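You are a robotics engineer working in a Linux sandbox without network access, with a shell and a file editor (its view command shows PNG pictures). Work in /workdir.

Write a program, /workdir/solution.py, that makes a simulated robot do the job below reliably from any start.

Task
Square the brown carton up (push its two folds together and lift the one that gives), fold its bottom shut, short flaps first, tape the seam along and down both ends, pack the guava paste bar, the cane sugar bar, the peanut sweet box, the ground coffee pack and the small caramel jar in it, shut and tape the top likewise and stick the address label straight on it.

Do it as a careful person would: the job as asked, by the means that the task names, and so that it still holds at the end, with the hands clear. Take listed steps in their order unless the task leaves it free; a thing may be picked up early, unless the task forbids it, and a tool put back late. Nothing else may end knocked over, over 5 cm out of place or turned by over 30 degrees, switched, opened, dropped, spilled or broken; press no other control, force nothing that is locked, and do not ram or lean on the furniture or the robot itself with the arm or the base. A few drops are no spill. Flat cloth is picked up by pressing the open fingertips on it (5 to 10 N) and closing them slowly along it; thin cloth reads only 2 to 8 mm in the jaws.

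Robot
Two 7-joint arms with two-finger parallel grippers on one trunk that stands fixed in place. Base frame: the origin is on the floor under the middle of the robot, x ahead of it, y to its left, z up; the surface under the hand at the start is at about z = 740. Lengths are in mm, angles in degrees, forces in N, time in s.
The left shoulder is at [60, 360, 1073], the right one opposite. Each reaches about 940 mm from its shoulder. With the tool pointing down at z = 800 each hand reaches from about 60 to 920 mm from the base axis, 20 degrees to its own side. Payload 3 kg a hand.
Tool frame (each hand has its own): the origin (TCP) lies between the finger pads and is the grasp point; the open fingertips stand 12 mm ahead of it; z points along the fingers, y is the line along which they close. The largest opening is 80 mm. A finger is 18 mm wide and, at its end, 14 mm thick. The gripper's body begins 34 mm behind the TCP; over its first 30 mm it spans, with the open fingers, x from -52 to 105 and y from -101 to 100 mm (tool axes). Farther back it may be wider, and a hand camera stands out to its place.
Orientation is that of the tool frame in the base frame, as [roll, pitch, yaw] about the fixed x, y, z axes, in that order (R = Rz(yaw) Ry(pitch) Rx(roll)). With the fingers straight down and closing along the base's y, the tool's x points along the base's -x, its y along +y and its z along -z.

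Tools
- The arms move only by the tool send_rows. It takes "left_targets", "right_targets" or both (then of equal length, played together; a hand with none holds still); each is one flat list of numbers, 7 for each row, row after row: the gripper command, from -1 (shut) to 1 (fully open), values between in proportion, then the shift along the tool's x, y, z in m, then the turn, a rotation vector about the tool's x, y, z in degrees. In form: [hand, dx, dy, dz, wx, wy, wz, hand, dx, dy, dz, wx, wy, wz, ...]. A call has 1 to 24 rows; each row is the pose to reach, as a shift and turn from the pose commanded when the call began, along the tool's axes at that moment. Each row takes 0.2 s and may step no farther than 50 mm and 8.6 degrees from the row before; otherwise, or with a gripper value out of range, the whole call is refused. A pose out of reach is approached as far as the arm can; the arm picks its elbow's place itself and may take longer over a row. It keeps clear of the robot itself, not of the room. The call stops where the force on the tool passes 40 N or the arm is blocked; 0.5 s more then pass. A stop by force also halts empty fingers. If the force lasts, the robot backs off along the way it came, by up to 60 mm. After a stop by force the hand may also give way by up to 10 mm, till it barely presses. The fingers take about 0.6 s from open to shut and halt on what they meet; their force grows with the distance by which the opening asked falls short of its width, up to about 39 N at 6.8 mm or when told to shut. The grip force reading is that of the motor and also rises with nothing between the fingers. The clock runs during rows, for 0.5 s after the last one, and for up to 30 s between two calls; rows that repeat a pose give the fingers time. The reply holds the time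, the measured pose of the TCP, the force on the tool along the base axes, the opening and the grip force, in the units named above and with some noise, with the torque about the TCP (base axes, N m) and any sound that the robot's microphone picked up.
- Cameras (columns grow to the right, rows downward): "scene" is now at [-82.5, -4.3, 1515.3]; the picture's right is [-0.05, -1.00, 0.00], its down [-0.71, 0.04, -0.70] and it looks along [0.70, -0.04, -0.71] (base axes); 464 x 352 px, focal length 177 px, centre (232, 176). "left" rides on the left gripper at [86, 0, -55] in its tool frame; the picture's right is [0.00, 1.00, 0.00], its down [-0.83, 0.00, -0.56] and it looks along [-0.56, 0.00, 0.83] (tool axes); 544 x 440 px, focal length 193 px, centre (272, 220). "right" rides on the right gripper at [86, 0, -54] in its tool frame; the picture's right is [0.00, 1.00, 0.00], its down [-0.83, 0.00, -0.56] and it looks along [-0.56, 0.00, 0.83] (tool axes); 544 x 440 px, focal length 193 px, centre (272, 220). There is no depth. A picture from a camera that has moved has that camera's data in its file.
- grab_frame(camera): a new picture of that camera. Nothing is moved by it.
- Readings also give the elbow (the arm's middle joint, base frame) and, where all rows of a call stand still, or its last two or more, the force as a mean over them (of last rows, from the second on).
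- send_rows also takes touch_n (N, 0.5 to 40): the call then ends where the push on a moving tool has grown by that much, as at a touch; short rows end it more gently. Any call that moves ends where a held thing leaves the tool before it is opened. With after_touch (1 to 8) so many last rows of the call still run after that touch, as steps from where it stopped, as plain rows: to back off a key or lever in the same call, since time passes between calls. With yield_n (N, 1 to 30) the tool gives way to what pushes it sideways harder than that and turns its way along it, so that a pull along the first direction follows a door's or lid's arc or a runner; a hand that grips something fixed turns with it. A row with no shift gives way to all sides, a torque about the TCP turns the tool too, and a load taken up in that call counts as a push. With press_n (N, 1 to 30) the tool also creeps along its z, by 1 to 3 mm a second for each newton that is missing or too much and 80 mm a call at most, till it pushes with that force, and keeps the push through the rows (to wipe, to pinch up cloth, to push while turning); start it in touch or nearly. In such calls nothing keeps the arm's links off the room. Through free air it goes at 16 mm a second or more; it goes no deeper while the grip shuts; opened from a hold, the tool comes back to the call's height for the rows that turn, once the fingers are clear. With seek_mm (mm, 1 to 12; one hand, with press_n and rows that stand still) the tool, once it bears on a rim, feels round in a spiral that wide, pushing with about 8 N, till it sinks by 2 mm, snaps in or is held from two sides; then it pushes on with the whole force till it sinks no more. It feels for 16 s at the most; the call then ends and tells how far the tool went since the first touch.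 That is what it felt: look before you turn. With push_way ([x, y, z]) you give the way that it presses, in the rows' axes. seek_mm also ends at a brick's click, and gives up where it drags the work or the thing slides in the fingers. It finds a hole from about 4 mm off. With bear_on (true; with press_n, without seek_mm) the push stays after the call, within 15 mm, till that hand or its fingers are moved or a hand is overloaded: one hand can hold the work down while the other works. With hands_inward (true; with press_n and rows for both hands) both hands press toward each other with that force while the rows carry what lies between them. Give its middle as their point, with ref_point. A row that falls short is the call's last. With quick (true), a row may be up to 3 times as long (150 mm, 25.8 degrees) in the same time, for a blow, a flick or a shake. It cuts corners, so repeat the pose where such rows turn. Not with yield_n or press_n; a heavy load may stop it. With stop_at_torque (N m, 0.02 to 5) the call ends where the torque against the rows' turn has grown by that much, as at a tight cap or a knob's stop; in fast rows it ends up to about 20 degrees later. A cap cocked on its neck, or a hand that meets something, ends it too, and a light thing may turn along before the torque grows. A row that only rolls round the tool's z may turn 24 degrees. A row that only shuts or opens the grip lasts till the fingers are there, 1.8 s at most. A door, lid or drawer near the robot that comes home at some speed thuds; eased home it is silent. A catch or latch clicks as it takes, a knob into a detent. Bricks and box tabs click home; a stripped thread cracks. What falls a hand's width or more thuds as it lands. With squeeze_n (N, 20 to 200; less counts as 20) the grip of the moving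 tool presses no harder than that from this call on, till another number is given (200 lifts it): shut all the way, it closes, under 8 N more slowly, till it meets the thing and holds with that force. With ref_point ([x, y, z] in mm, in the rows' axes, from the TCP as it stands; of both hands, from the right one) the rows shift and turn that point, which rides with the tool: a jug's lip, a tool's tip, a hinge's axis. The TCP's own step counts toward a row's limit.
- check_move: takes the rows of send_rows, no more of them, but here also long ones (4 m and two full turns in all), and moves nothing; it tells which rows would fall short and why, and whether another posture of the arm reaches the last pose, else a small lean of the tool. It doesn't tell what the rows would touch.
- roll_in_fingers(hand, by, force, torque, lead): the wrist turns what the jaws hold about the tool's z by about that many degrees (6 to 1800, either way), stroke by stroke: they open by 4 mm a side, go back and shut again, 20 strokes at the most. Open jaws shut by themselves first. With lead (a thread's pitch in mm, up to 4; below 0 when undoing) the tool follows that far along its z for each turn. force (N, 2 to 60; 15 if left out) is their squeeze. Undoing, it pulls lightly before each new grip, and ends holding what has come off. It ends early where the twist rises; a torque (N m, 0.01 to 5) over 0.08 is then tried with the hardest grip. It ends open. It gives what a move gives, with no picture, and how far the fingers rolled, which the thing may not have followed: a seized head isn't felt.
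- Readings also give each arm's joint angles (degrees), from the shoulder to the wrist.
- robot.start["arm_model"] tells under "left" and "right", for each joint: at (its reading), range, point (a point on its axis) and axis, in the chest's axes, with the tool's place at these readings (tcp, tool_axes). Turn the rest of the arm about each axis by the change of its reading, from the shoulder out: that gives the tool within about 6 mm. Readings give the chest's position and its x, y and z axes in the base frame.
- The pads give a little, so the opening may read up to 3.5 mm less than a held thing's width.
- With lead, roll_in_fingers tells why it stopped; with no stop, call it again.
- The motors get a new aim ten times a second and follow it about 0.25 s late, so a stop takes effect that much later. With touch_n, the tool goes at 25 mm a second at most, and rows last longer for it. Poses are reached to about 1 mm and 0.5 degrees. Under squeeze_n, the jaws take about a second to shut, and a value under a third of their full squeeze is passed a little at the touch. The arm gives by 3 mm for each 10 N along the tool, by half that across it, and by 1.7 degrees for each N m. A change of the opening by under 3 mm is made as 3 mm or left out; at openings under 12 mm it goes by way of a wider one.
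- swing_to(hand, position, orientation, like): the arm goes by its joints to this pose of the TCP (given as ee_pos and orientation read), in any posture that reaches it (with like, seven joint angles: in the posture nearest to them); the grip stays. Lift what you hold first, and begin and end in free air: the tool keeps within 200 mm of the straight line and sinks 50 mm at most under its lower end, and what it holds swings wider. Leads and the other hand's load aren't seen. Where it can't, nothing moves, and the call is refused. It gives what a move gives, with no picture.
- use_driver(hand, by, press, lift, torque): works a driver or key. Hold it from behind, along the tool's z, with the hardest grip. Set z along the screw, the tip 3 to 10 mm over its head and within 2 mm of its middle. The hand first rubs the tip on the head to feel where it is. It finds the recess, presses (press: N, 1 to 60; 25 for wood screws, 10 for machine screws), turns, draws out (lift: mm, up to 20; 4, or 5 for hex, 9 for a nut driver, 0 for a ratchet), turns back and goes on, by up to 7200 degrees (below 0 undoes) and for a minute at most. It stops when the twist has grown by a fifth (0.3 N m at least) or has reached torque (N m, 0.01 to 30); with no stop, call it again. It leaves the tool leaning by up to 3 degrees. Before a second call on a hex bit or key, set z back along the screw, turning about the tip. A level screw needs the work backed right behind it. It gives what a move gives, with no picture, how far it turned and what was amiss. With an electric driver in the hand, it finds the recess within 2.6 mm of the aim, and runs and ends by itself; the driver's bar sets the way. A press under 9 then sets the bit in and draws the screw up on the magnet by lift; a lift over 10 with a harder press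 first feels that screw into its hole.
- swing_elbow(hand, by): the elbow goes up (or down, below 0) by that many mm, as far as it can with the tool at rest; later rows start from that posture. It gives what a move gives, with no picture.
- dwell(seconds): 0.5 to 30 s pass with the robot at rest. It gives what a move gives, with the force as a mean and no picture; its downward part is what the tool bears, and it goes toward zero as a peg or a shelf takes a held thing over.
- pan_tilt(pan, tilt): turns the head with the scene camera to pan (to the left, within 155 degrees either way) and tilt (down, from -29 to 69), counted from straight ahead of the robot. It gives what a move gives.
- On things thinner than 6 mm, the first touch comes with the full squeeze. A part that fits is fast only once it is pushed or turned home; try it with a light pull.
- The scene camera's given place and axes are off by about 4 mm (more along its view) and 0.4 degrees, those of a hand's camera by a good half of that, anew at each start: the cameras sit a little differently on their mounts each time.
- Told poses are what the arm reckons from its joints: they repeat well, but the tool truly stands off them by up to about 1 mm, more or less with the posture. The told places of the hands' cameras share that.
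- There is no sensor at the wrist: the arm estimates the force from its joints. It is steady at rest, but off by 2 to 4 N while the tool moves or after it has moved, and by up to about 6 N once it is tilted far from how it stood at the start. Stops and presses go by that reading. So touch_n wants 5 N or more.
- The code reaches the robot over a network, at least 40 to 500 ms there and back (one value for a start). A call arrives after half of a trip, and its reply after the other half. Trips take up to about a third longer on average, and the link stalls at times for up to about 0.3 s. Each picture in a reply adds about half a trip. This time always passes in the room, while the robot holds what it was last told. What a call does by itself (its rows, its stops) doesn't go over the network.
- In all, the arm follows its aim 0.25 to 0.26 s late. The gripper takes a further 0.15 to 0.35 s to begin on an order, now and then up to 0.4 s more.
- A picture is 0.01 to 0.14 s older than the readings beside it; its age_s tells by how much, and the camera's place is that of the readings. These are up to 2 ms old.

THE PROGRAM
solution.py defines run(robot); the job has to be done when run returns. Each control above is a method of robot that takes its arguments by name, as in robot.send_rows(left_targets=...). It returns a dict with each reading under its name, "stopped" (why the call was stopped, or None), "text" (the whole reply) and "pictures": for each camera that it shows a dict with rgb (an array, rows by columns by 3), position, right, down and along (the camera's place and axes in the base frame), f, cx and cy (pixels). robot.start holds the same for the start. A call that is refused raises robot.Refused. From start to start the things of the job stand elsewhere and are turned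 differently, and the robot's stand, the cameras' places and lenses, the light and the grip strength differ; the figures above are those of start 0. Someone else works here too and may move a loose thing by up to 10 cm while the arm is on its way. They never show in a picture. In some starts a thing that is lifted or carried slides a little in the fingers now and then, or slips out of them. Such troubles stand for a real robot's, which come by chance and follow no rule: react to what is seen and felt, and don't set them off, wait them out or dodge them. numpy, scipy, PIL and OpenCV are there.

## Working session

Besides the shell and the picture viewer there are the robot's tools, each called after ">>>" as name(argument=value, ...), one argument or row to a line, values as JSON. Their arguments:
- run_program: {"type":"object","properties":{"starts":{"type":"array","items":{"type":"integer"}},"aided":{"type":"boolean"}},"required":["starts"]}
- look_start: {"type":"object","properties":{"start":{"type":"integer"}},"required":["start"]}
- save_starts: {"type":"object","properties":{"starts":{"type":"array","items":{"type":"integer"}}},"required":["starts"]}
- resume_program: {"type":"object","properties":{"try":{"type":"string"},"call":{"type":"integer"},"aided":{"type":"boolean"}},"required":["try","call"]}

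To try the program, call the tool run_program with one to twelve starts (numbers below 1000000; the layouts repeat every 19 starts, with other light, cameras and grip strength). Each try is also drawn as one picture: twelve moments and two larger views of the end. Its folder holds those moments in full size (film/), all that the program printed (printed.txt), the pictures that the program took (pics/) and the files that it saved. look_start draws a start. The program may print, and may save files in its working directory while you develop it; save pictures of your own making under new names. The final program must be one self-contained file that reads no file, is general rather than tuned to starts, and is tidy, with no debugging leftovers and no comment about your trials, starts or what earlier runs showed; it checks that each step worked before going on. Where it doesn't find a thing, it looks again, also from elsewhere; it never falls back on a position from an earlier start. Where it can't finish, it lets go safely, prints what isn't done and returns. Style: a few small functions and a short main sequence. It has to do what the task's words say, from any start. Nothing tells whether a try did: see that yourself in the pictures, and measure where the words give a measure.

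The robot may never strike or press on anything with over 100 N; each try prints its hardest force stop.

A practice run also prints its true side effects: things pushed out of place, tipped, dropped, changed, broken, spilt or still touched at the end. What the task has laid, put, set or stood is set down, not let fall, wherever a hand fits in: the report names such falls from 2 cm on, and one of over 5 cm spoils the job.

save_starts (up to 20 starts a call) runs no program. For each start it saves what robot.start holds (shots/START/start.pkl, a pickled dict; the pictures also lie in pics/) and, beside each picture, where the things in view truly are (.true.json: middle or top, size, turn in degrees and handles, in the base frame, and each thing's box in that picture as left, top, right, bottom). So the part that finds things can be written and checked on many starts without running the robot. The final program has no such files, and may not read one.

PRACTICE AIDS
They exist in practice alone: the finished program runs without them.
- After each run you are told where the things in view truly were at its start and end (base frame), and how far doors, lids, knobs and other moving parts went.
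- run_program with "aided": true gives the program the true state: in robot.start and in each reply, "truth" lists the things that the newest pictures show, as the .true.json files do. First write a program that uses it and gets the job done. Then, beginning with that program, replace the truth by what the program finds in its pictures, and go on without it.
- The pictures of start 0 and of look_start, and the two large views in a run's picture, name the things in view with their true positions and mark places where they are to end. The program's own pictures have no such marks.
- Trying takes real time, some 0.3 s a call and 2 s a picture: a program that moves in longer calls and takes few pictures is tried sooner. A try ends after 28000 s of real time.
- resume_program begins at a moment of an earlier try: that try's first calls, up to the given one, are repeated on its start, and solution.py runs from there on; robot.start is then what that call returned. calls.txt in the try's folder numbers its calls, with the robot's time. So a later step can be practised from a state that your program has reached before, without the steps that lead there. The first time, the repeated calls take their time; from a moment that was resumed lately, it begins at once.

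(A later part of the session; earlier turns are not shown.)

```bash
cd /workdir/dev; cat p/c_*.py p/d_*.py p/e_*.py
```

```text
# ---------------------------------------------------------------- seeing

def above(value, level, width):
    return np.clip((value - level) / width, -1, 1)


def both(*tests):
    return np.min(tests, axis=0)


def is_yellow(red, yellow, light):
    return both(above(yellow - red, 0.3, 0.12), above(red, -0.12, 0.06), above(yellow, 0.3, 0.1))


COLOURS = {
    "card": lambda red, yellow, light: both(above(yellow - 0.35 * red, 0.09, 0.05), above(red, -0.06, 0.05)),
    GUN: lambda red, yellow, light: both(above(red, 0.55, 0.15), above(-yellow, -0.3, 0.1)),
    LABEL: lambda red, yellow, light: both(above(light, 0.3, 0.2), above(-yellow, -0.1, 0.05)),
    GUAVA: lambda red, yellow, light: both(above(red, 0.3, 0.15), above(-yellow, -0.25, 0.1)),
    CANE: lambda red, yellow, light: both(above(light, 0.28, 0.15), above(-yellow, -0.38, 0.08), above(-red, -0.2, 0.08)),
    COFFEE: lambda red, yellow, light: both(above(-red, 0.16, 0.08), above(yellow, -0.02, 0.05), above(-light, -0.3, 0.1)),
    PEANUT: is_yellow,
    JAR: is_yellow,
}


class View:
    """A hand camera's picture as redness, yellowness and lightness, counted from those of the table."""

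    def __init__(self, picture):
        self.picture = picture
        rgb = cv2.GaussianBlur(np.float32(picture["rgb"]), (0, 0), 0.6)
        r, g, b = np.log(rgb[:int(picture["cy"] + 0.25 * picture["f"])] + 4).transpose(2, 0, 1)
        self.tints = np.dstack([r - g, g - b, (r + g + b) / 3])
        table = self.sample(self.tints, plane(TABLE, 10), np.nan).reshape(-1, 3)
        table = table[np.isfinite(table[:, 0])]
        dull = table[:, 0] + table[:, 1]
        self.tints[..., :2] -= np.median(table[dull <= np.percentile(dull, 40), :2], axis=0)
        self.tints[..., 2] -= cv2.medianBlur(np.uint8(45 * self.tints[..., 2]), 151) / 45

    def project(self, points):
        """Columns and rows, whole numbers being the pixels' middles."""
        p = self.picture
        right, low, depth = ((points - p["position"]) @ vec(*p[axis]) for axis in ("right", "down", "along"))
        scale = p["f"] / np.maximum(depth, 1)
        return np.stack([p["cx"] - 0.5 + right * scale, p["cy"] - 0.5 + low * scale], -1)

    def sample(self, image, points, outside=0.0):
        return cv2.remap(image, np.float32(self.project(points)), None, cv2.INTER_LINEAR, borderValue=(outside,) * 3)

    def evidence(self, colour):
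        """From -1 to 1 for each pixel: how well it has that colour, print and creases aside."""
        found = np.float32(COLOURS[colour](*self.tints.transpose(2, 0, 1)))
        found = cv2.morphologyEx(found, cv2.MORPH_CLOSE, np.ones((3, 3)))
        inside = binary_erosion(binary_fill_holes(found > 0))
        return np.where(inside, np.float32(1), found)


def plane(height, spacing, xs=(520, 970)):
    """A grid over the table's working part, at a height."""
    x, y = np.meshgrid(np.arange(*xs, spacing), np.arange(-720, 720, spacing), indexing="ij")
    return np.dstack([x, y, np.full(x.shape, height)])


def outline(shape, polygons):
    mask = np.zeros(shape, np.uint8)
    for points in polygons:
        cv2.fillConvexPoly(mask, cv2.convexHull(np.int32(np.clip(points, -1e4, 1e4) * 16)), 1, shift=4)
    return mask


def fit(views, colour, thing, **strides):
    """Adjust the named fields of a thing until its outline covers its colour in all views.

    Gives the thing and the share of its outline that has the colour.
    """
    maps = [cv2.resize(view.evidence(colour), None, fx=2, fy=2) for view in views]

    def cover(candidate):
        points = np.array([corners(b) for b in candidate.blocks()])
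        masks = [outline(image.shape, 2 * view.project(points) + 0.5) for view, image in zip(views, maps)]
        areas = [cv2.countNonZero(mask) for mask in masks]
        return sum(cv2.mean(image, mask)[0] * area for image, mask, area in zip(maps, masks, areas)), sum(areas)

    best = cover(thing)
    for scale in (1, 1 / 2, 1 / 4, 1 / 8, 1 / 16, 1 / 32):
        for _ in range(12):
            before = best
            for (name, stride), sign in product(strides.items(), (1, -1)):
                candidate = replace(thing, **{name: getattr(thing, name) + sign * scale * stride})
                score = cover(candidate)
                if score[0] > best[0]:
                    thing, best = candidate, score
            if best is before:
                break
    return thing, (1 + best[0] / max(best[1], 1)) / 2


def search(view, colour, shape, yaws, hidden=(), xs=(520, 970), spacing=4):
    """Slide a shape over the table at these yaws: where it fits its colour best, and how well."""
    grid = plane(TABLE + max(corners(b)[:, 2].max() for b in shape), spacing, xs)
    found = np.maximum(view.evidence(colour), 0)
    found[outline(found.shape, [view.project(corners(b)) for b in hidden]) > 0] = 0
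    found = view.sample(found, grid)
    reach = int(max(np.linalg.norm(corners(b)[:, :2], axis=1).max() for b in shape) / spacing) + 5
    best = (-np.inf, None)
    for yaw in yaws:
        inner = outline((2 * reach + 1,) * 2, [corners(b)[:, 1::-1] / spacing + reach
                                               for b in placed(shape, np.zeros(3), turn(Z, yaw))])
        ring = cv2.dilate(inner, np.ones((7, 7))) - inner
        score = cv2.filter2D(found, -1, inner / inner.sum() - 1.3 * ring / ring.sum(), borderType=cv2.BORDER_CONSTANT)
        if score.max() > best[0]:
            best = (score.max(), Thing(*grid.reshape(-1, 3)[score.argmax(), :2], yaw, shape))
    return best[1], best[0]


# ---------------------------------------------------------------- finding things

LOOKOUTS = ((620, 330, 1100), (700, 480, 1060), (700, 200, 1120), (560, 100, 1200))


def fit_thing(view, name, guess):
    return fit([view], name, guess, x=8, y=8, yaw=0 if name == JAR else 6)


def spot(view, name, hidden):
    """The thing as it lies in a view, or None."""
    yaws = {JAR: [0], LABEL: range(-60, 61, 10), GUN: range(-180, 180, 10)}.get(name, range(-90, 90, 10))
    found = [(1.15, None)]
    for _ in range(3):
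        guess, score = search(view, name, COLOURED[name], yaws, hidden)
        thing, share = fit_thing(view, name, guess)
        found.append((score + share if score > 0.35 and share > 0.65 else 0, thing))
        if score + share > 1.45:
            break
        hidden = hidden + guess.blocks()
    return max(found, key=lambda result: result[0])[1]


def lifted(way, height=960):
    """A way point above a grasp, high enough to clear the flaps and near enough to be reached."""
    (x, y, _), R, *_ = way
    return vec(min(x, 800), y, height), R


def grasp_ways(way):
    """From high above to the grasp, and up again."""
    p, R, _ = way
    return [(p - 130 * R[:, 2] + 90 * Z, R), (p - 130 * R[:, 2], R), (p, R), (p + 40 * Z, R), lifted(way)]


class Bench(Arms):
    """The arms, with what their cameras have found on the table."""

    def __init__(self, robot):
        super().__init__(robot)
        self.things, self.carton, self.gun_place, self.taken = {}, None, None, None

    def view(self, hand):
        return View(self.robot.grab_frame(camera=hand)["pictures"][hand])

    def lookouts(self, *hands):
        """Views of the table from one place after another."""
        for x, y, z in LOOKOUTS:
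            for hand in hands:
                place = vec(x, SIDES[hand] * max(y, 200 * (len(hands) - 1)), z)
                if np.linalg.norm(self.aim[hand][0] - place) > 5:
                    self.swing(hand, place, down(-X))
            yield [self.view(hand) for hand in hands]

    def obstacles(self, *but):
        return [b for name, thing in self.things.items() if name not in but
                for b in replace(thing, shape=SOLID[name]).blocks()]

    def find(self, *names):
        """Look for things that lie on one side of the table."""
        missing = list(names)
        for (view,) in self.lookouts("left" if names[0] in GOODS else "right"):
            for name in list(missing):
                thing = spot(view, name, self.carton.blocks() + self.obstacles(*missing))
                if thing:
                    self.things[name] = thing
                    missing.remove(name)
            if not missing:
                return
        raise Failed("not to be seen: " + ", ".join(missing))

    def around(self, name):
        return self.obstacles(name) + self.carton.blocks()

    def grasp_room(self, hand, way, obstacles):
        """The room that the hand has at a grasp, or the arm's joints where that is less."""
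        p, R, opening = way
        free = room([way, (p - 60 * R[:, 2], R, opening)], obstacles)
        return free - 50 if free < -10 else min(free, 2 * self.linkage[hand].posture(grasp_ways(way))[1] - 10)

    def approach(self, hand, name, grasp, like=None):
        """Hover before a thing, seeing that it still lies there. Gives the way point that grasps it."""
        for _ in range(4):
            before = self.things[name]
            way = grasp(before)
            high, hover, *_ = grasp_ways(way)
            self.swing(hand, *high, like or self.linkage[hand].posture(grasp_ways(way))[0])
            self.move(**{hand: (*hover, way[2])})
            self.things[name], share = fit_thing(self.view(hand), name, before)
            if share < 0.8:
                self.shift(hand, 90 * Z)
                self.find(name)
            elif before.distance(self.things[name]) < 12:
                return grasp(self.things[name])
        raise Failed(f"the {name} does not stay in its place")

    def take(self, hand, way, width):
        """Move in, shut the fingers and see that something of that width is between them."""
        p, R, opening = way
        self.move(**{hand: (p - 40 * R[:, 2], R, opening)})
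        require(not self.move(**{hand: way}, step=5, touch_n=14), "something is in the way of the fingers")
        self.grip(hand, 0)
        require(abs(self.width(hand) + 1 - width) < 4, "the fingers have missed")
        self.taken = way

    def find_flat_carton(self):
        for views in self.lookouts(*SIDES):
            guess = max((search(view, "card", bar(272, 412, 12), range(-30, 31, 10)) for view in views),
                        key=lambda result: result[1])[0]
            self.carton, share = fit(views, "card", Carton(guess.x, guess.y, guess.yaw, "lying", 2), x=16, y=16, yaw=6)
            if share > 0.9:
                return self.carton
        raise Failed("the carton is not to be seen")

    def measure_carton(self, **expected):
        """Look at the carton from both sides, starting from what is expected of it."""
        carton = replace(self.carton, **expected)
        bends = {} if carton.stance == "lying" else dict(near=16, far=16, left=16, right=16)
        for height in (1190, 1250):
            for hand, side in SIDES.items():
                self.swing(hand, vec(600, carton.y + 220 * side, height), down(side * Y, -22))
            carton, share = fit([self.view(hand) for hand in SIDES], "card", carton, x=12, y=12, yaw=6, corner=8, **bends)
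            if share > 0.85:
                self.carton = carton
                return carton
        raise Failed("the carton does not look as it should")


# ---------------------------------------------------------------- squaring the carton

def astride(carton, fold, corner):
    """The right hand over the lying tube's upper right edge: one finger on its side, one above its top.

    fold tells how far to the left of the carton's middle the fold on the table lies.
    """
    (c, s), lean = cs(corner), np.interp(corner, (40, 60), (-0.04, 0.12))
    R = frame(lean * carton.w - 0.36 * carton.u - Z, -heading(carton.yaw + 40))
    lower = 80 * R[2, 1]
    tip = carton.at(15, fold - 242 - 170 * c + lower * min(c / s, lean), max(4 + 170 * s - lower, 4))
    return tip - R @ (-9, -40, 12), R, 80


def at_folds(carton, corner, apart=0):
    """Both hands' fingers against the lying carton's folds while it opens to that corner angle.

    A steep wall meets the left hand's body instead of its fingers. The hand draws back
    for that at first; once the wall is too steep to wedge it, the carton slides instead.
    """
    def overhang(angle):
        return max(9, 54 - 55 / np.tan(np.radians(angle)))

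    left = 120 + 85 * cs(carton.corner)[0] + overhang(np.clip(corner + 3, carton.corner, max(68, carton.corner)))
    fold = left - overhang(corner) + 5 * (corner > carton.corner)
    return dict(left=(carton.at(0, left + apart, 13.5), down(carton.w), 50),
                right=astride(carton, fold - apart, corner))


def above_by(ways, height):
    return {hand: raised(way, height) for hand, way in ways.items()}


def in_turn(*ways):
    """Way points for both hands, one after another, as a list for each hand."""
    return {hand: [way[hand] for way in ways] for hand in ways[0]}


def flat_clearance(carton, obstacles):
    """How far the flat carton, and the hands that open it, keep from obstacles."""
    sheet = block(carton.at(0, 0, 6), (WALL + 2 * FLAP, 2 * (END + SIDE), 12))
    hands = [*at_folds(carton, 2, 12).values(), at_folds(carton, 92, 12)["left"]]
    return min(room(hands, obstacles), gap(skin(sheet, 20), obstacles))


def flat_spot(obstacles):
    options = [Carton(586, y, 0, "lying", 2) for y in nearest_first(-90, -130, 130)]
    return roomiest(options, lambda option: flat_clearance(option, obstacles), 12)


def slide_flat(bench):
    """Slide the flat carton under the fingertips to its spot."""
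    def fingertips(carton):
        return {hand: (carton.at(-30, 120 * side, 22.5 - 0.75 * side), down(-carton.u), 60)
                for hand, side in SIDES.items()}

    goal = flat_spot(bench.obstacles())
    for _ in range(4):
        carton = bench.find_flat_carton()
        if np.hypot(carton.x - goal.x, carton.y - goal.y) < 8 and abs(carton.yaw) < 3:
            return
        bench.move(**in_turn(above_by(fingertips(carton), 140), above_by(fingertips(carton), 12)))
        bench.move(**fingertips(carton), step=4)
        bench.move(**fingertips(goal), step=15, swivel=2)
        bench.move(**above_by(fingertips(goal), 150))
    raise Failed("the flat carton does not follow the fingers")


def open_out(bench):
    """Push the folds together and lift the one that gives until the side walls stand upright."""
    carton, corner = bench.carton, bench.carton.corner
    start = at_folds(carton, corner, 12)
    for hand, (p, R, _) in start.items():
        bench.swing(hand, p + 160 * Z, R)
    bench.move(**above_by(start, 30))
    bench.move(**start, step=8)
    bench.move(**at_folds(carton, corner), step=4)
    if corner < 25:
        bench.press("right", np.interp(corner, (10, 25), (27, 18)), carton.w)
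    for higher, force in ((5, 27), (9, 27), (16, 27), (25, 25), (34, 20)):
        if higher > corner + 1:
            rise = 170 * (cs(higher)[1] - cs(corner)[1])
            bench.rub("right", rise * Z, force, carton.w, step=rise / 6)
            corner = higher
    miss = bench.aim["right"][0] - at_folds(carton, corner + 0.1)["right"][0]

    def on_arc(angle):
        ways = at_folds(carton, angle)
        p, R, opening = ways["right"]
        return dict(ways, right=(p + miss * np.interp(angle, (72, 92), (1, 0)), R, opening))

    bench.move(**in_turn(*map(on_arc, steps(corner, 92, 2.6)[1:])))
    bench.press("right", 18, -Z, bear_on=True)
    require(bench.pose("right")[0][2] > TABLE + 168, "the carton has not opened")


def overbend(bench):
    """Bend the upright tube past square as far as it goes, since the creases spring back."""
    carton = bench.carton
    upright = bench.pose("right")[0]
    fold = (upright - astride(carton, 0, 90)[0]) @ carton.w
    bench.shift("left", 16 * carton.w + 16 * Z, step=6)
    bench.move(left=[raised(bench.aim["left"], 200), (carton.at(0, fold + 200, 300),)])
    for first, last, force in ((90, 110, 17), (110, 132, 12)):
        arc = np.array([astride(carton, fold, corner)[0] for corner in steps(first, last, 2)])
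        bench.move(right=[(p,) for p in bench.aim["right"][0] + arc[1:] - arc[0]], **bench.pushing("right", force, -Z))
    bench.press("right", 20, -Z, rows=10)
    there = bench.pose("right")[0]
    bent = 90 + np.degrees(np.arccos(min(1, 1 + (there - upright)[2] / 170)))
    fold = (there - astride(carton, 0, bent)[0]) @ carton.w
    bench.move(right=[raised(astride(carton, fold, corner), 6) for corner in steps(bent, 66, 4)])
    bench.shift("right", 160 * Z)
    bench.carton = replace(carton, y=carton.at(0, fold - 145, 0)[1], corner=72)


def square_up(bench):
    if bench.carton.corner > 2:
        bench.measure_carton()
    if bench.carton.corner < 8:
        slide_flat(bench)
    bench.carton = replace(bench.carton, corner=max(bench.carton.corner, 2.5))
    open_out(bench)
    overbend(bench)
    require(bench.measure_carton().corner > 55, "the carton has sprung back")


def work_spot(bench, stance):
    """The standing carton, turned so that both arms get at its ends and placed clear of the gun."""
    y = max(-25, gun_stand(bench, bench.obstacles(GUN)).at(GRIP, 0, 0)[1] + 262)
    return dict(x=626, y=y, yaw=np.interp(y, (-30, 70), (-45, -39)), stance=stance)


def stand_up(bench):
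    """Take the lying tube by its upper bottom flap and stand it with that end up."""
    carton = bench.carton
    goal = Carton(**work_spot(bench, "bottom up"), corner=carton.corner)
    p, R = carton.at(-121, -SIDE * cs(carton.corner)[0], 175), frame(carton.u, -carton.w)
    bench.park("left")
    bench.move(right=[(p + 170 * Z, down(-carton.u), 40), (p - 36 * carton.u + 120 * Z, R),
                      (p - 36 * carton.u,), (p,)])
    bench.grip("right", 0)
    require(bench.width("right") > 1.2, "the flap is not between the fingers")
    bench.shift("right", 170 * Z, step=25)
    hanging = goal.at(0, 0, 158) - goal.across
    bench.move(right=[(hanging + 60 * Y, down(-Y)), (hanging, down(-goal.u))])
    bench.move(right=(goal.at(0, 0, FLAP - 10) - goal.across,), step=10)
    bench.grip("right", 28)
    bench.shift("right", 120 * Z)
    bench.carton = goal
    bench.measure_carton()
```

```bash
cd /workdir/dev; cat p/f_*.py p/g_*.py p/h_*.py
```

```text
# ---------------------------------------------------------------- the flaps

def on_flap(carton, hand, kind, angle, lean=0.0, radius=66.0, face=1):
    """Fingertips on the outer (1) or inner (-1) face of the long or short flap on that hand's side."""
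    if kind == "long":
        out, hinge = SIDES[hand] * carton.w, carton.at(0, 0, 0) + SIDES[hand] * carton.across
    else:
        out, hinge = -SIDES[hand] * carton.u, carton.at(-SIDES[hand] * END, 0, -CARD)
    (c, s), R = cs(angle), down(out, -lean)
    normal = face * (c * out + s * Z)
    return hinge + radius * (c * Z - s * out) + (2 + 9 * abs(normal @ R[:, 0])) * normal - 12 * R[:, 2], R, 50


def spread(bench, kind):
    """Bend a pair of upright flaps outward so far that they stay there."""
    carton = bench.carton

    def inside(angle):
        lean = np.interp(angle, (-40, 0), (0, 12))
        return {hand: on_flap(carton, hand, kind, angle, lean, face=-1) for hand in SIDES}

    first = 10 + np.clip(max((carton.left, carton.right) if kind == "long" else (carton.near, carton.far)), 2, 12)
    for hand, (p, R, _) in inside(first).items():
        bench.swing(hand, p + vec(0, 60 * SIDES[hand], 130), R)
    bench.move(**in_turn(above_by(inside(first), 70), *map(inside, steps(first, -100, 6))))
    clear = {hand: (p + vec(-40, 0, 125),) for hand, (p, _, _) in inside(-40).items()}
    bench.move(**in_turn(*map(inside, (-80, -60, -40)), clear))


def fold_short_flaps(bench):
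    """Fold both short flaps in together, past shut, since they spring back half of the way."""
    carton = bench.carton

    def outside(angle):
        lean, radius = np.interp(angle, (0, 60, 105, 135), (0, 12, 15, 2)), np.interp(angle, (0, 90, 135), (68, 58, 50))
        return {hand: on_flap(carton, hand, "short", angle, lean, radius) for hand in SIDES}

    first = min(carton.near, carton.far, 0) - 14
    reach = END + 26 + FLAP * cs(first + 104)[0]
    for hand, (p, R, _) in outside(first).items():
        beside = vec(*carton.at(-SIDES[hand] * reach, 0, 0)[:2], p[2])
        bench.swing(hand, beside + 125 * Z, R)
        bench.move(**{hand: (beside, R, 50)})
    bench.move(**in_turn(*map(outside, steps(first, 105, 5))))
    bench.move(**in_turn(*map(outside, steps(109, 127, 4))))
    bench.move(**in_turn(*map(outside, range(127, 40, -10)), above_by(outside(45), 60)))
    bench.move(left=(carton.at(-120, 100, 170),), right=(carton.at(120, -150, 170),))


def fold_long_flaps(bench):
    """Hold the short flaps flat with the left fingertips and fold the long flaps over them."""
    carton = bench.carton

    def outside(hand, angle):
        lean, radius = np.interp(angle, (-60, 0, 60), (10, 25, 38)), np.interp(angle, (0, 60), (66, 52))
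        return on_flap(carton, hand, "long", angle, lean, radius)

    def fold(hand):
        beside = carton.at(0, 190 * SIDES[hand], 20)
        bench.move(**{hand: [(beside + 110 * Z, *outside(hand, -66)[1:]), (beside,)]})
        for angles in (steps(-66, -18, 6), steps(-12, 0, 6), steps(4, 16, 4), steps(22, 34, 6), steps(40, 46, 6), steps(52, 58, 6)):
            bench.move(**{hand: [outside(hand, angle) for angle in angles]})
            require(np.linalg.norm(bench.force(hand)) < 20, "a long flap jams")
        bench.move(**{hand: [outside(hand, angle) for angle in steps(64, 93, 6)]})

    bench.swing("left", carton.at(0, 100, 170), down(carton.w))
    bench.swing("right", carton.at(0, -190, 170), outside("right", -66)[1])
    bench.move(left=[(carton.at(0, 50, 130), None, 80), (carton.at(0, 50, 65),)])
    bench.move(left=(carton.at(0, 50, 7),), step=8)
    fold("right")
    bench.move(left=[(carton.at(0, 55, 70),), (carton.at(0, 100, 130),)])
    fold("left")
    bench.move(**{hand: [*(outside(hand, angle) for angle in range(80, 10, -10)),
                         (carton.at(-30, 130 * side, 170), down(side * carton.w))] for hand, side in SIDES.items()})


def spread_long_flaps(bench):
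    spread(bench, "long")
    carton = bench.measure_carton(left=-50, right=-50)
    require(max(carton.left, carton.right) < -30, "the long flaps do not stay spread")


def spread_short_flaps(bench):
    spread(bench, "short")
    carton = bench.measure_carton(near=-50, far=-50)
    require(max(carton.near, carton.far) < -30, "the short flaps do not stay spread")


def shut_short_flaps(bench):
    fold_short_flaps(bench)
    carton = bench.measure_carton(near=64, far=64)
    require(min(carton.near, carton.far) > 40, "the short flaps do not stay in")


def shut_long_flaps(bench):
    fold_long_flaps(bench)
    carton = bench.measure_carton(near=75, far=75, left=45, right=45)
    require(min(carton.left, carton.right) > 25, "the long flaps do not stay in")


# ---------------------------------------------------------------- the tape

GRIP, NOSE = 50.0, 233.0
GUN_TO_TOOL = down(X, 26)


def gun_grasp(gun):
    """So pitched that the handle's end rests against the hand and the gun cannot swivel."""
    return gun.at(GRIP, 0, 29), turn(Z, gun.yaw) @ GUN_TO_TOOL, 40


def gun_stand(bench, obstacles):
    """The gun by its place, moved and turned just as far as the hand and the arm need to take it."""
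    gun = bench.gun_place or bench.things[GUN]
    options = [replace(gun, x=gun.x + dx, y=gun.y + dy, yaw=gun.yaw - turned)
               for dx, dy, turned in product((0, 40, -40), (0, *range(10, 60, 5), *range(-120, 121, 20)), (0, 12))]

    def clearance(option):
        return min(bench.grasp_room("right", gun_grasp(option), obstacles),
                   gap(np.vstack([skin(b, 30) for b in replace(option, shape=SOLID[GUN]).blocks()]), obstacles) + 6)

    return roomiest(sorted(options, key=gun.distance), clearance, 6)


def hold_gun(bench, grasp):
    bench.take("right", bench.approach("right", GUN, grasp), 22)
    bench.gun_place = bench.gun_place or bench.things[GUN]


def shift_gun(bench, goal):
    """Take the gun's handle from above in any way that there is room for, and bring the gun to a goal."""
    def grasp(gun, along, twist, pitch):
        return gun.at(along, 0, 45 - pitch / 3), down(heading(gun.yaw + twist), pitch), 40

    gun = bench.things[GUN]
    style = roomiest(product((GRIP, 20), (0, 180), (0, 20, -15)), lambda style: min(
        bench.grasp_room("right", grasp(place, *style), bench.around(GUN)) for place in (gun, goal)), 4)
    hold_gun(bench, lambda gun: grasp(gun, *style))
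    p, R, _ = grasp(goal, *style)
    if goal.distance(bench.things[GUN]) > 70 or cs(goal.yaw - bench.things[GUN].yaw)[0] < 0.9:
        bench.shift("right", 110 * Z, step=12)
        bench.carry("right", p + 110 * Z, R)
        bench.lower("right", p)
    else:
        bench.move(right=(p + Z, R), step=8, swivel=2)
    bench.grip("right", 40)
    bench.shift("right", 150 * Z)
    bench.things[GUN] = goal


def take_gun(bench):
    bench.find(GUN)
    if bench.grasp_room("right", gun_grasp(bench.things[GUN]), bench.around(GUN)) < 5:
        shift_gun(bench, gun_stand(bench, bench.around(GUN)))
    hold_gun(bench, gun_grasp)
    bench.shift("right", 30 * Z, step=8)
    bench.move(right=lifted(bench.aim["right"], 1068))


def put_gun_down(bench):
    gun = gun_stand(bench, bench.around(GUN))
    p, R, _ = gun_grasp(gun)
    bench.move(right=[(vec(*p[:2], bench.carton.at(0, 0, 70)[2]), R), (p + 30 * Z,)])
    bench.move(right=(p - Z,), step=6)
    bench.grip("right", 40)
    bench.shift("right", 230 * Z)
    bench.things[GUN] = gun


def hold_flaps(bench, u, w):
    """Keep both long flaps, and the carton with them, down with the left fingertips."""
    carton = bench.carton
    bench.move(left=[(carton.at(u, 120, 150), None, 80), (carton.at(u, w, 120),), (carton.at(u, w, 75),)])
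    bench.move(left=(carton.at(u, w, 19),), step=8)
    bench.press("left", 24, -Z, rows=10, bear_on=True)


def release_flaps(bench):
    bench.shift("left", 36 * Z, step=6)
    bench.move(left=[raised(bench.aim["left"], 60), (vec(620, bench.carton.y + 400, 1100),)])


class Roller:
    """Leads the gun's roller to places (u, z, slant). At slant 0 the gun points down, at 90 back along the seam."""

    def __init__(self, bench):
        self.bench, self.carton, self.offset = bench, bench.carton, vec(NOSE - GRIP, -31, 0)

    def way(self, u, z, slant):
        c, s = cs(slant)
        gun = frame(-self.carton.w, -s * self.carton.u - c * Z)
        return self.carton.at(u, 0, z) - gun @ self.offset, gun @ GUN_TO_TOOL, 0

    def place(self):
        p, R = self.bench.pose("right")
        return p + R @ GUN_TO_TOOL.T @ self.offset - self.carton.at(0, 0, 0)

    def go(self, *places, step=6, **options):
        return self.bench.move(right=[self.way(*place) for place in places], step=step, **options)

    def feel_wall(self, *place):
        require(self.go(place, step=4, touch_n=5), "the roller finds no wall")
        return self.place() @ self.carton.u

    def feel_top(self):
        """Set the roller down on the top, which tells how much farther than thought it stands from the hand."""
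        self.bench.press("right", 10, -Z, rows=7)
        farther = self.place()[2] - 15.5
        self.offset[0] += farther
        return farther

    def along_top(self, u):
        self.bench.rub("right", (self.way(u, 0, -4)[0] - self.bench.aim["right"][0]) * (1, 1, 0), 10, -Z, step=10)


def tape_far_end(bench, roller):
    """Roll up the far wall and hop onto the top. Gives where the roller meets that wall."""
    carton = bench.carton
    p, R, _ = roller.way(175, -36, 60)
    bench.move(right=(vec(780, carton.y - 260, 1130), roller.way(0, 0, 0)[1]))
    bench.swing("right", vec(*p[:2], 1050), R, [5 + carton.yaw, 62, 55, 70, 35, 45, -35])
    hold_flaps(bench, -70, 0)
    roller.go((175, -36, 60), (168, -36, 60), step=20)
    wall = roller.feel_wall(118, -36, 60)
    roller.go(*[(wall - 5.5, -36, 60)] * 2, (wall - 5.5, -18, 65), (wall - 5.5, 1, 68))
    roller.go((wall + 2, 2, 68), (wall + 1, 13, 50), (wall - 7, 22, 25), step=12)
    bench.elbow("right", 1110)
    roller.go((wall - 15, 22, 10), step=12)
    bench.elbow("right", 1110)
    roller.go((wall - 20, 22, -4), (wall - 20, 18, -4), step=12)
    return wall - cs(60)[1] * roller.feel_top()


def tape_seam_and_near_end(bench, roller, wall):
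    """Roll along the seam, the left hand giving way, then down the near wall, and cut the tape."""
    roller.along_top(25)
    release_flaps(bench)
    roller.along_top(wall + 17)
    roller.go((wall + 15, 19, -4), (wall - 1, 17, -35), (wall - 9, 6, -58), (wall - 9, -3, -80), step=12)
    hold_flaps(bench, 35, 25)
    roller.go(*[(wall + 9, -3, -80)] * 3, (wall + 9, -41, -80), step=4)
    bench.sounds.clear()
    roller.go((wall + 5, -41, -55), (wall + 4, -41, -43))
    for depth in range(7, 24, 4):
        if "snap" not in bench.sounds:
            roller.go((wall + depth, -41, -43))
    roller.go((wall - 15, -41, -55))
    release_flaps(bench)
    bench.move(right=[roller.way(wall - 20, 50, -70),
                      (bench.carton.at(-120, 0, 100), turn(Z, bench.carton.yaw) @ GUN_TO_TOOL)])


def taped(view, carton, u, z):
    """The share of these places on the seam's line that have a deeper colour than the card on either side."""
    points = np.array([[carton.at(*place) for place in np.broadcast(u, w, z)] for w in (0, -48, 48)])
    middle, *sides = view.sample(view.tints[..., 0] + view.tints[..., 1], points)
    return np.mean(middle > np.maximum(*sides) + 0.12)


def check_tape(bench):
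    carton = bench.measure_carton(near=90, far=90, left=90, right=90)
    for hand, side in SIDES.items():
        bench.swing(hand, carton.at(-side * 190, 0, 130), down(-side * carton.u))
        view = bench.view(hand)
        require(taped(view, carton, -side * steps(0, 110, 5), 3) > 0.7, "the seam is not taped")
        require(taped(view, carton, -side * (END + 2), steps(-12, -32, 2)) > 0.7, "an end is not taped")


def tape_shut(bench):
    bench.swing("left", bench.carton.at(-70, 120, 170), down(-bench.carton.u, -10))
    take_gun(bench)
    roller = Roller(bench)
    tape_seam_and_near_end(bench, roller, tape_far_end(bench, roller) - 2 * END - 27)
    put_gun_down(bench)
    check_tape(bench)


def return_gun(bench):
    bench.find(GUN)
    if bench.gun_place.distance(bench.things[GUN]) > 15 or cs(bench.gun_place.yaw - bench.things[GUN].yaw)[0] < 0.96:
        shift_gun(bench, bench.gun_place)


# ---------------------------------------------------------------- turning the carton over

def round_corners(x, y, z, yaw, apart):
    """Both hands' open fingers round two opposite upright edges of the carton."""
    def way(side):
        out = -side * heading(yaw - 45)
        return vec(x, y, z) + side * turn(Z, yaw) @ vec(-120, 88.5, 0) + (apart - 16) * out, down(out), 50
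    return {hand: way(side) for hand, side in SIDES.items()}


def on_end_walls(x, y, z, roll_, apart):
    """Both hands' fingertips on the end walls of the carton, which lies along y and is rolled about it."""
    c, s = cs(np.interp(roll_, (0, 180), (8, -8)))

    def way(out):
        R = turn(Y, roll_) @ frame(-c * out - s * Z, s * out - c * Z)
        return vec(x, y, z) + (123.6 + 9 * abs(s) + apart) * out - 12 * R[:, 2], R, 80
    return {hand: way(side * Y) for hand, side in SIDES.items()}


def carry_between(bench, hold, places, squeeze):
    """Close in on the carton with both hands, take it through the places and let go."""
    bench.move(**hold(*places[0], 18))
    bench.move(**hold(*places[0], 5), step=8)
    bench.move(**hold(*places[0], -squeeze), step=2.5)
    for start, end in zip(places, places[1:]):
        bench.move(**in_turn(*(hold(*place, -squeeze) for place in np.linspace(start, end, 7)[1:])), step=20, swivel=6)
    bench.move(**hold(*places[-1], 18), step=6)
    bench.move(**hold(*places[-1][:2], 1030, places[-1][3], 18))


def turn_over(bench):
    carton = bench.carton

    def clearance(spot):
        hands = [*on_end_walls(*spot, 848, 0, 25).values(), *on_end_walls(*spot, 821, 180, 18).values()]
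        footprint = block((*spot, TABLE + 10), (2 * SIDE, 2 * END + 30, 20))
        return min(room(hands, bench.obstacles()), gap(skin(footprint), bench.obstacles()))

    x, y = roomiest([(x, y) for y in nearest_first(carton.y, -130, 130, 10) for x in (630, 612)], clearance, 5)
    for hand, (p, R, _) in round_corners(carton.x, carton.y, 1030, carton.yaw, 18).items():
        bench.swing(hand, p, R)
    bench.move(**round_corners(carton.x, carton.y, 990, carton.yaw, 18))
    carry_between(bench, round_corners, [(carton.x, carton.y, 917, carton.yaw), (x, y, 917, -90)], 1)
    bench.move(**on_end_walls(x, y, 1020, 0, 25))
    carry_between(bench, on_end_walls, [(x, y, z, roll_) for z, roll_ in (
        (848, 0), (950, 0), (950, 90), (950, 180), (840, 180), (821, 180))], 6)
    bench.carton = Carton(x, y, -90, "upright")
    bench.measure_carton()


def move_to_work_spot(bench):
    """Lead the open carton by its right long flap."""
    carton, goal = bench.carton, replace(bench.carton, **work_spot(bench, "upright"))

    def pinch(share, height):
        there = replace(carton, **{name: np.interp(share, (0, 1), (getattr(carton, name), getattr(goal, name)))
                                   for name in ("x", "y", "yaw")})
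        return there.at(0, -SIDE, height), down(there.u)

    bench.park("left")
    bench.swing("right", *pinch(0, 190))
    bench.move(right=[(*pinch(0, 135), 40), pinch(0, 65)])
    bench.grip("right", 0)
    bench.move(right=[pinch(share, 67) for share in np.linspace(0, 1, 9)], step=12)
    bench.grip("right", 40)
    bench.move(right=pinch(1, 190))
    bench.carton = goal
    carton = bench.measure_carton()
    require(np.hypot(carton.x - goal.x, carton.y - goal.y) < 15, "the carton has not come along")
```

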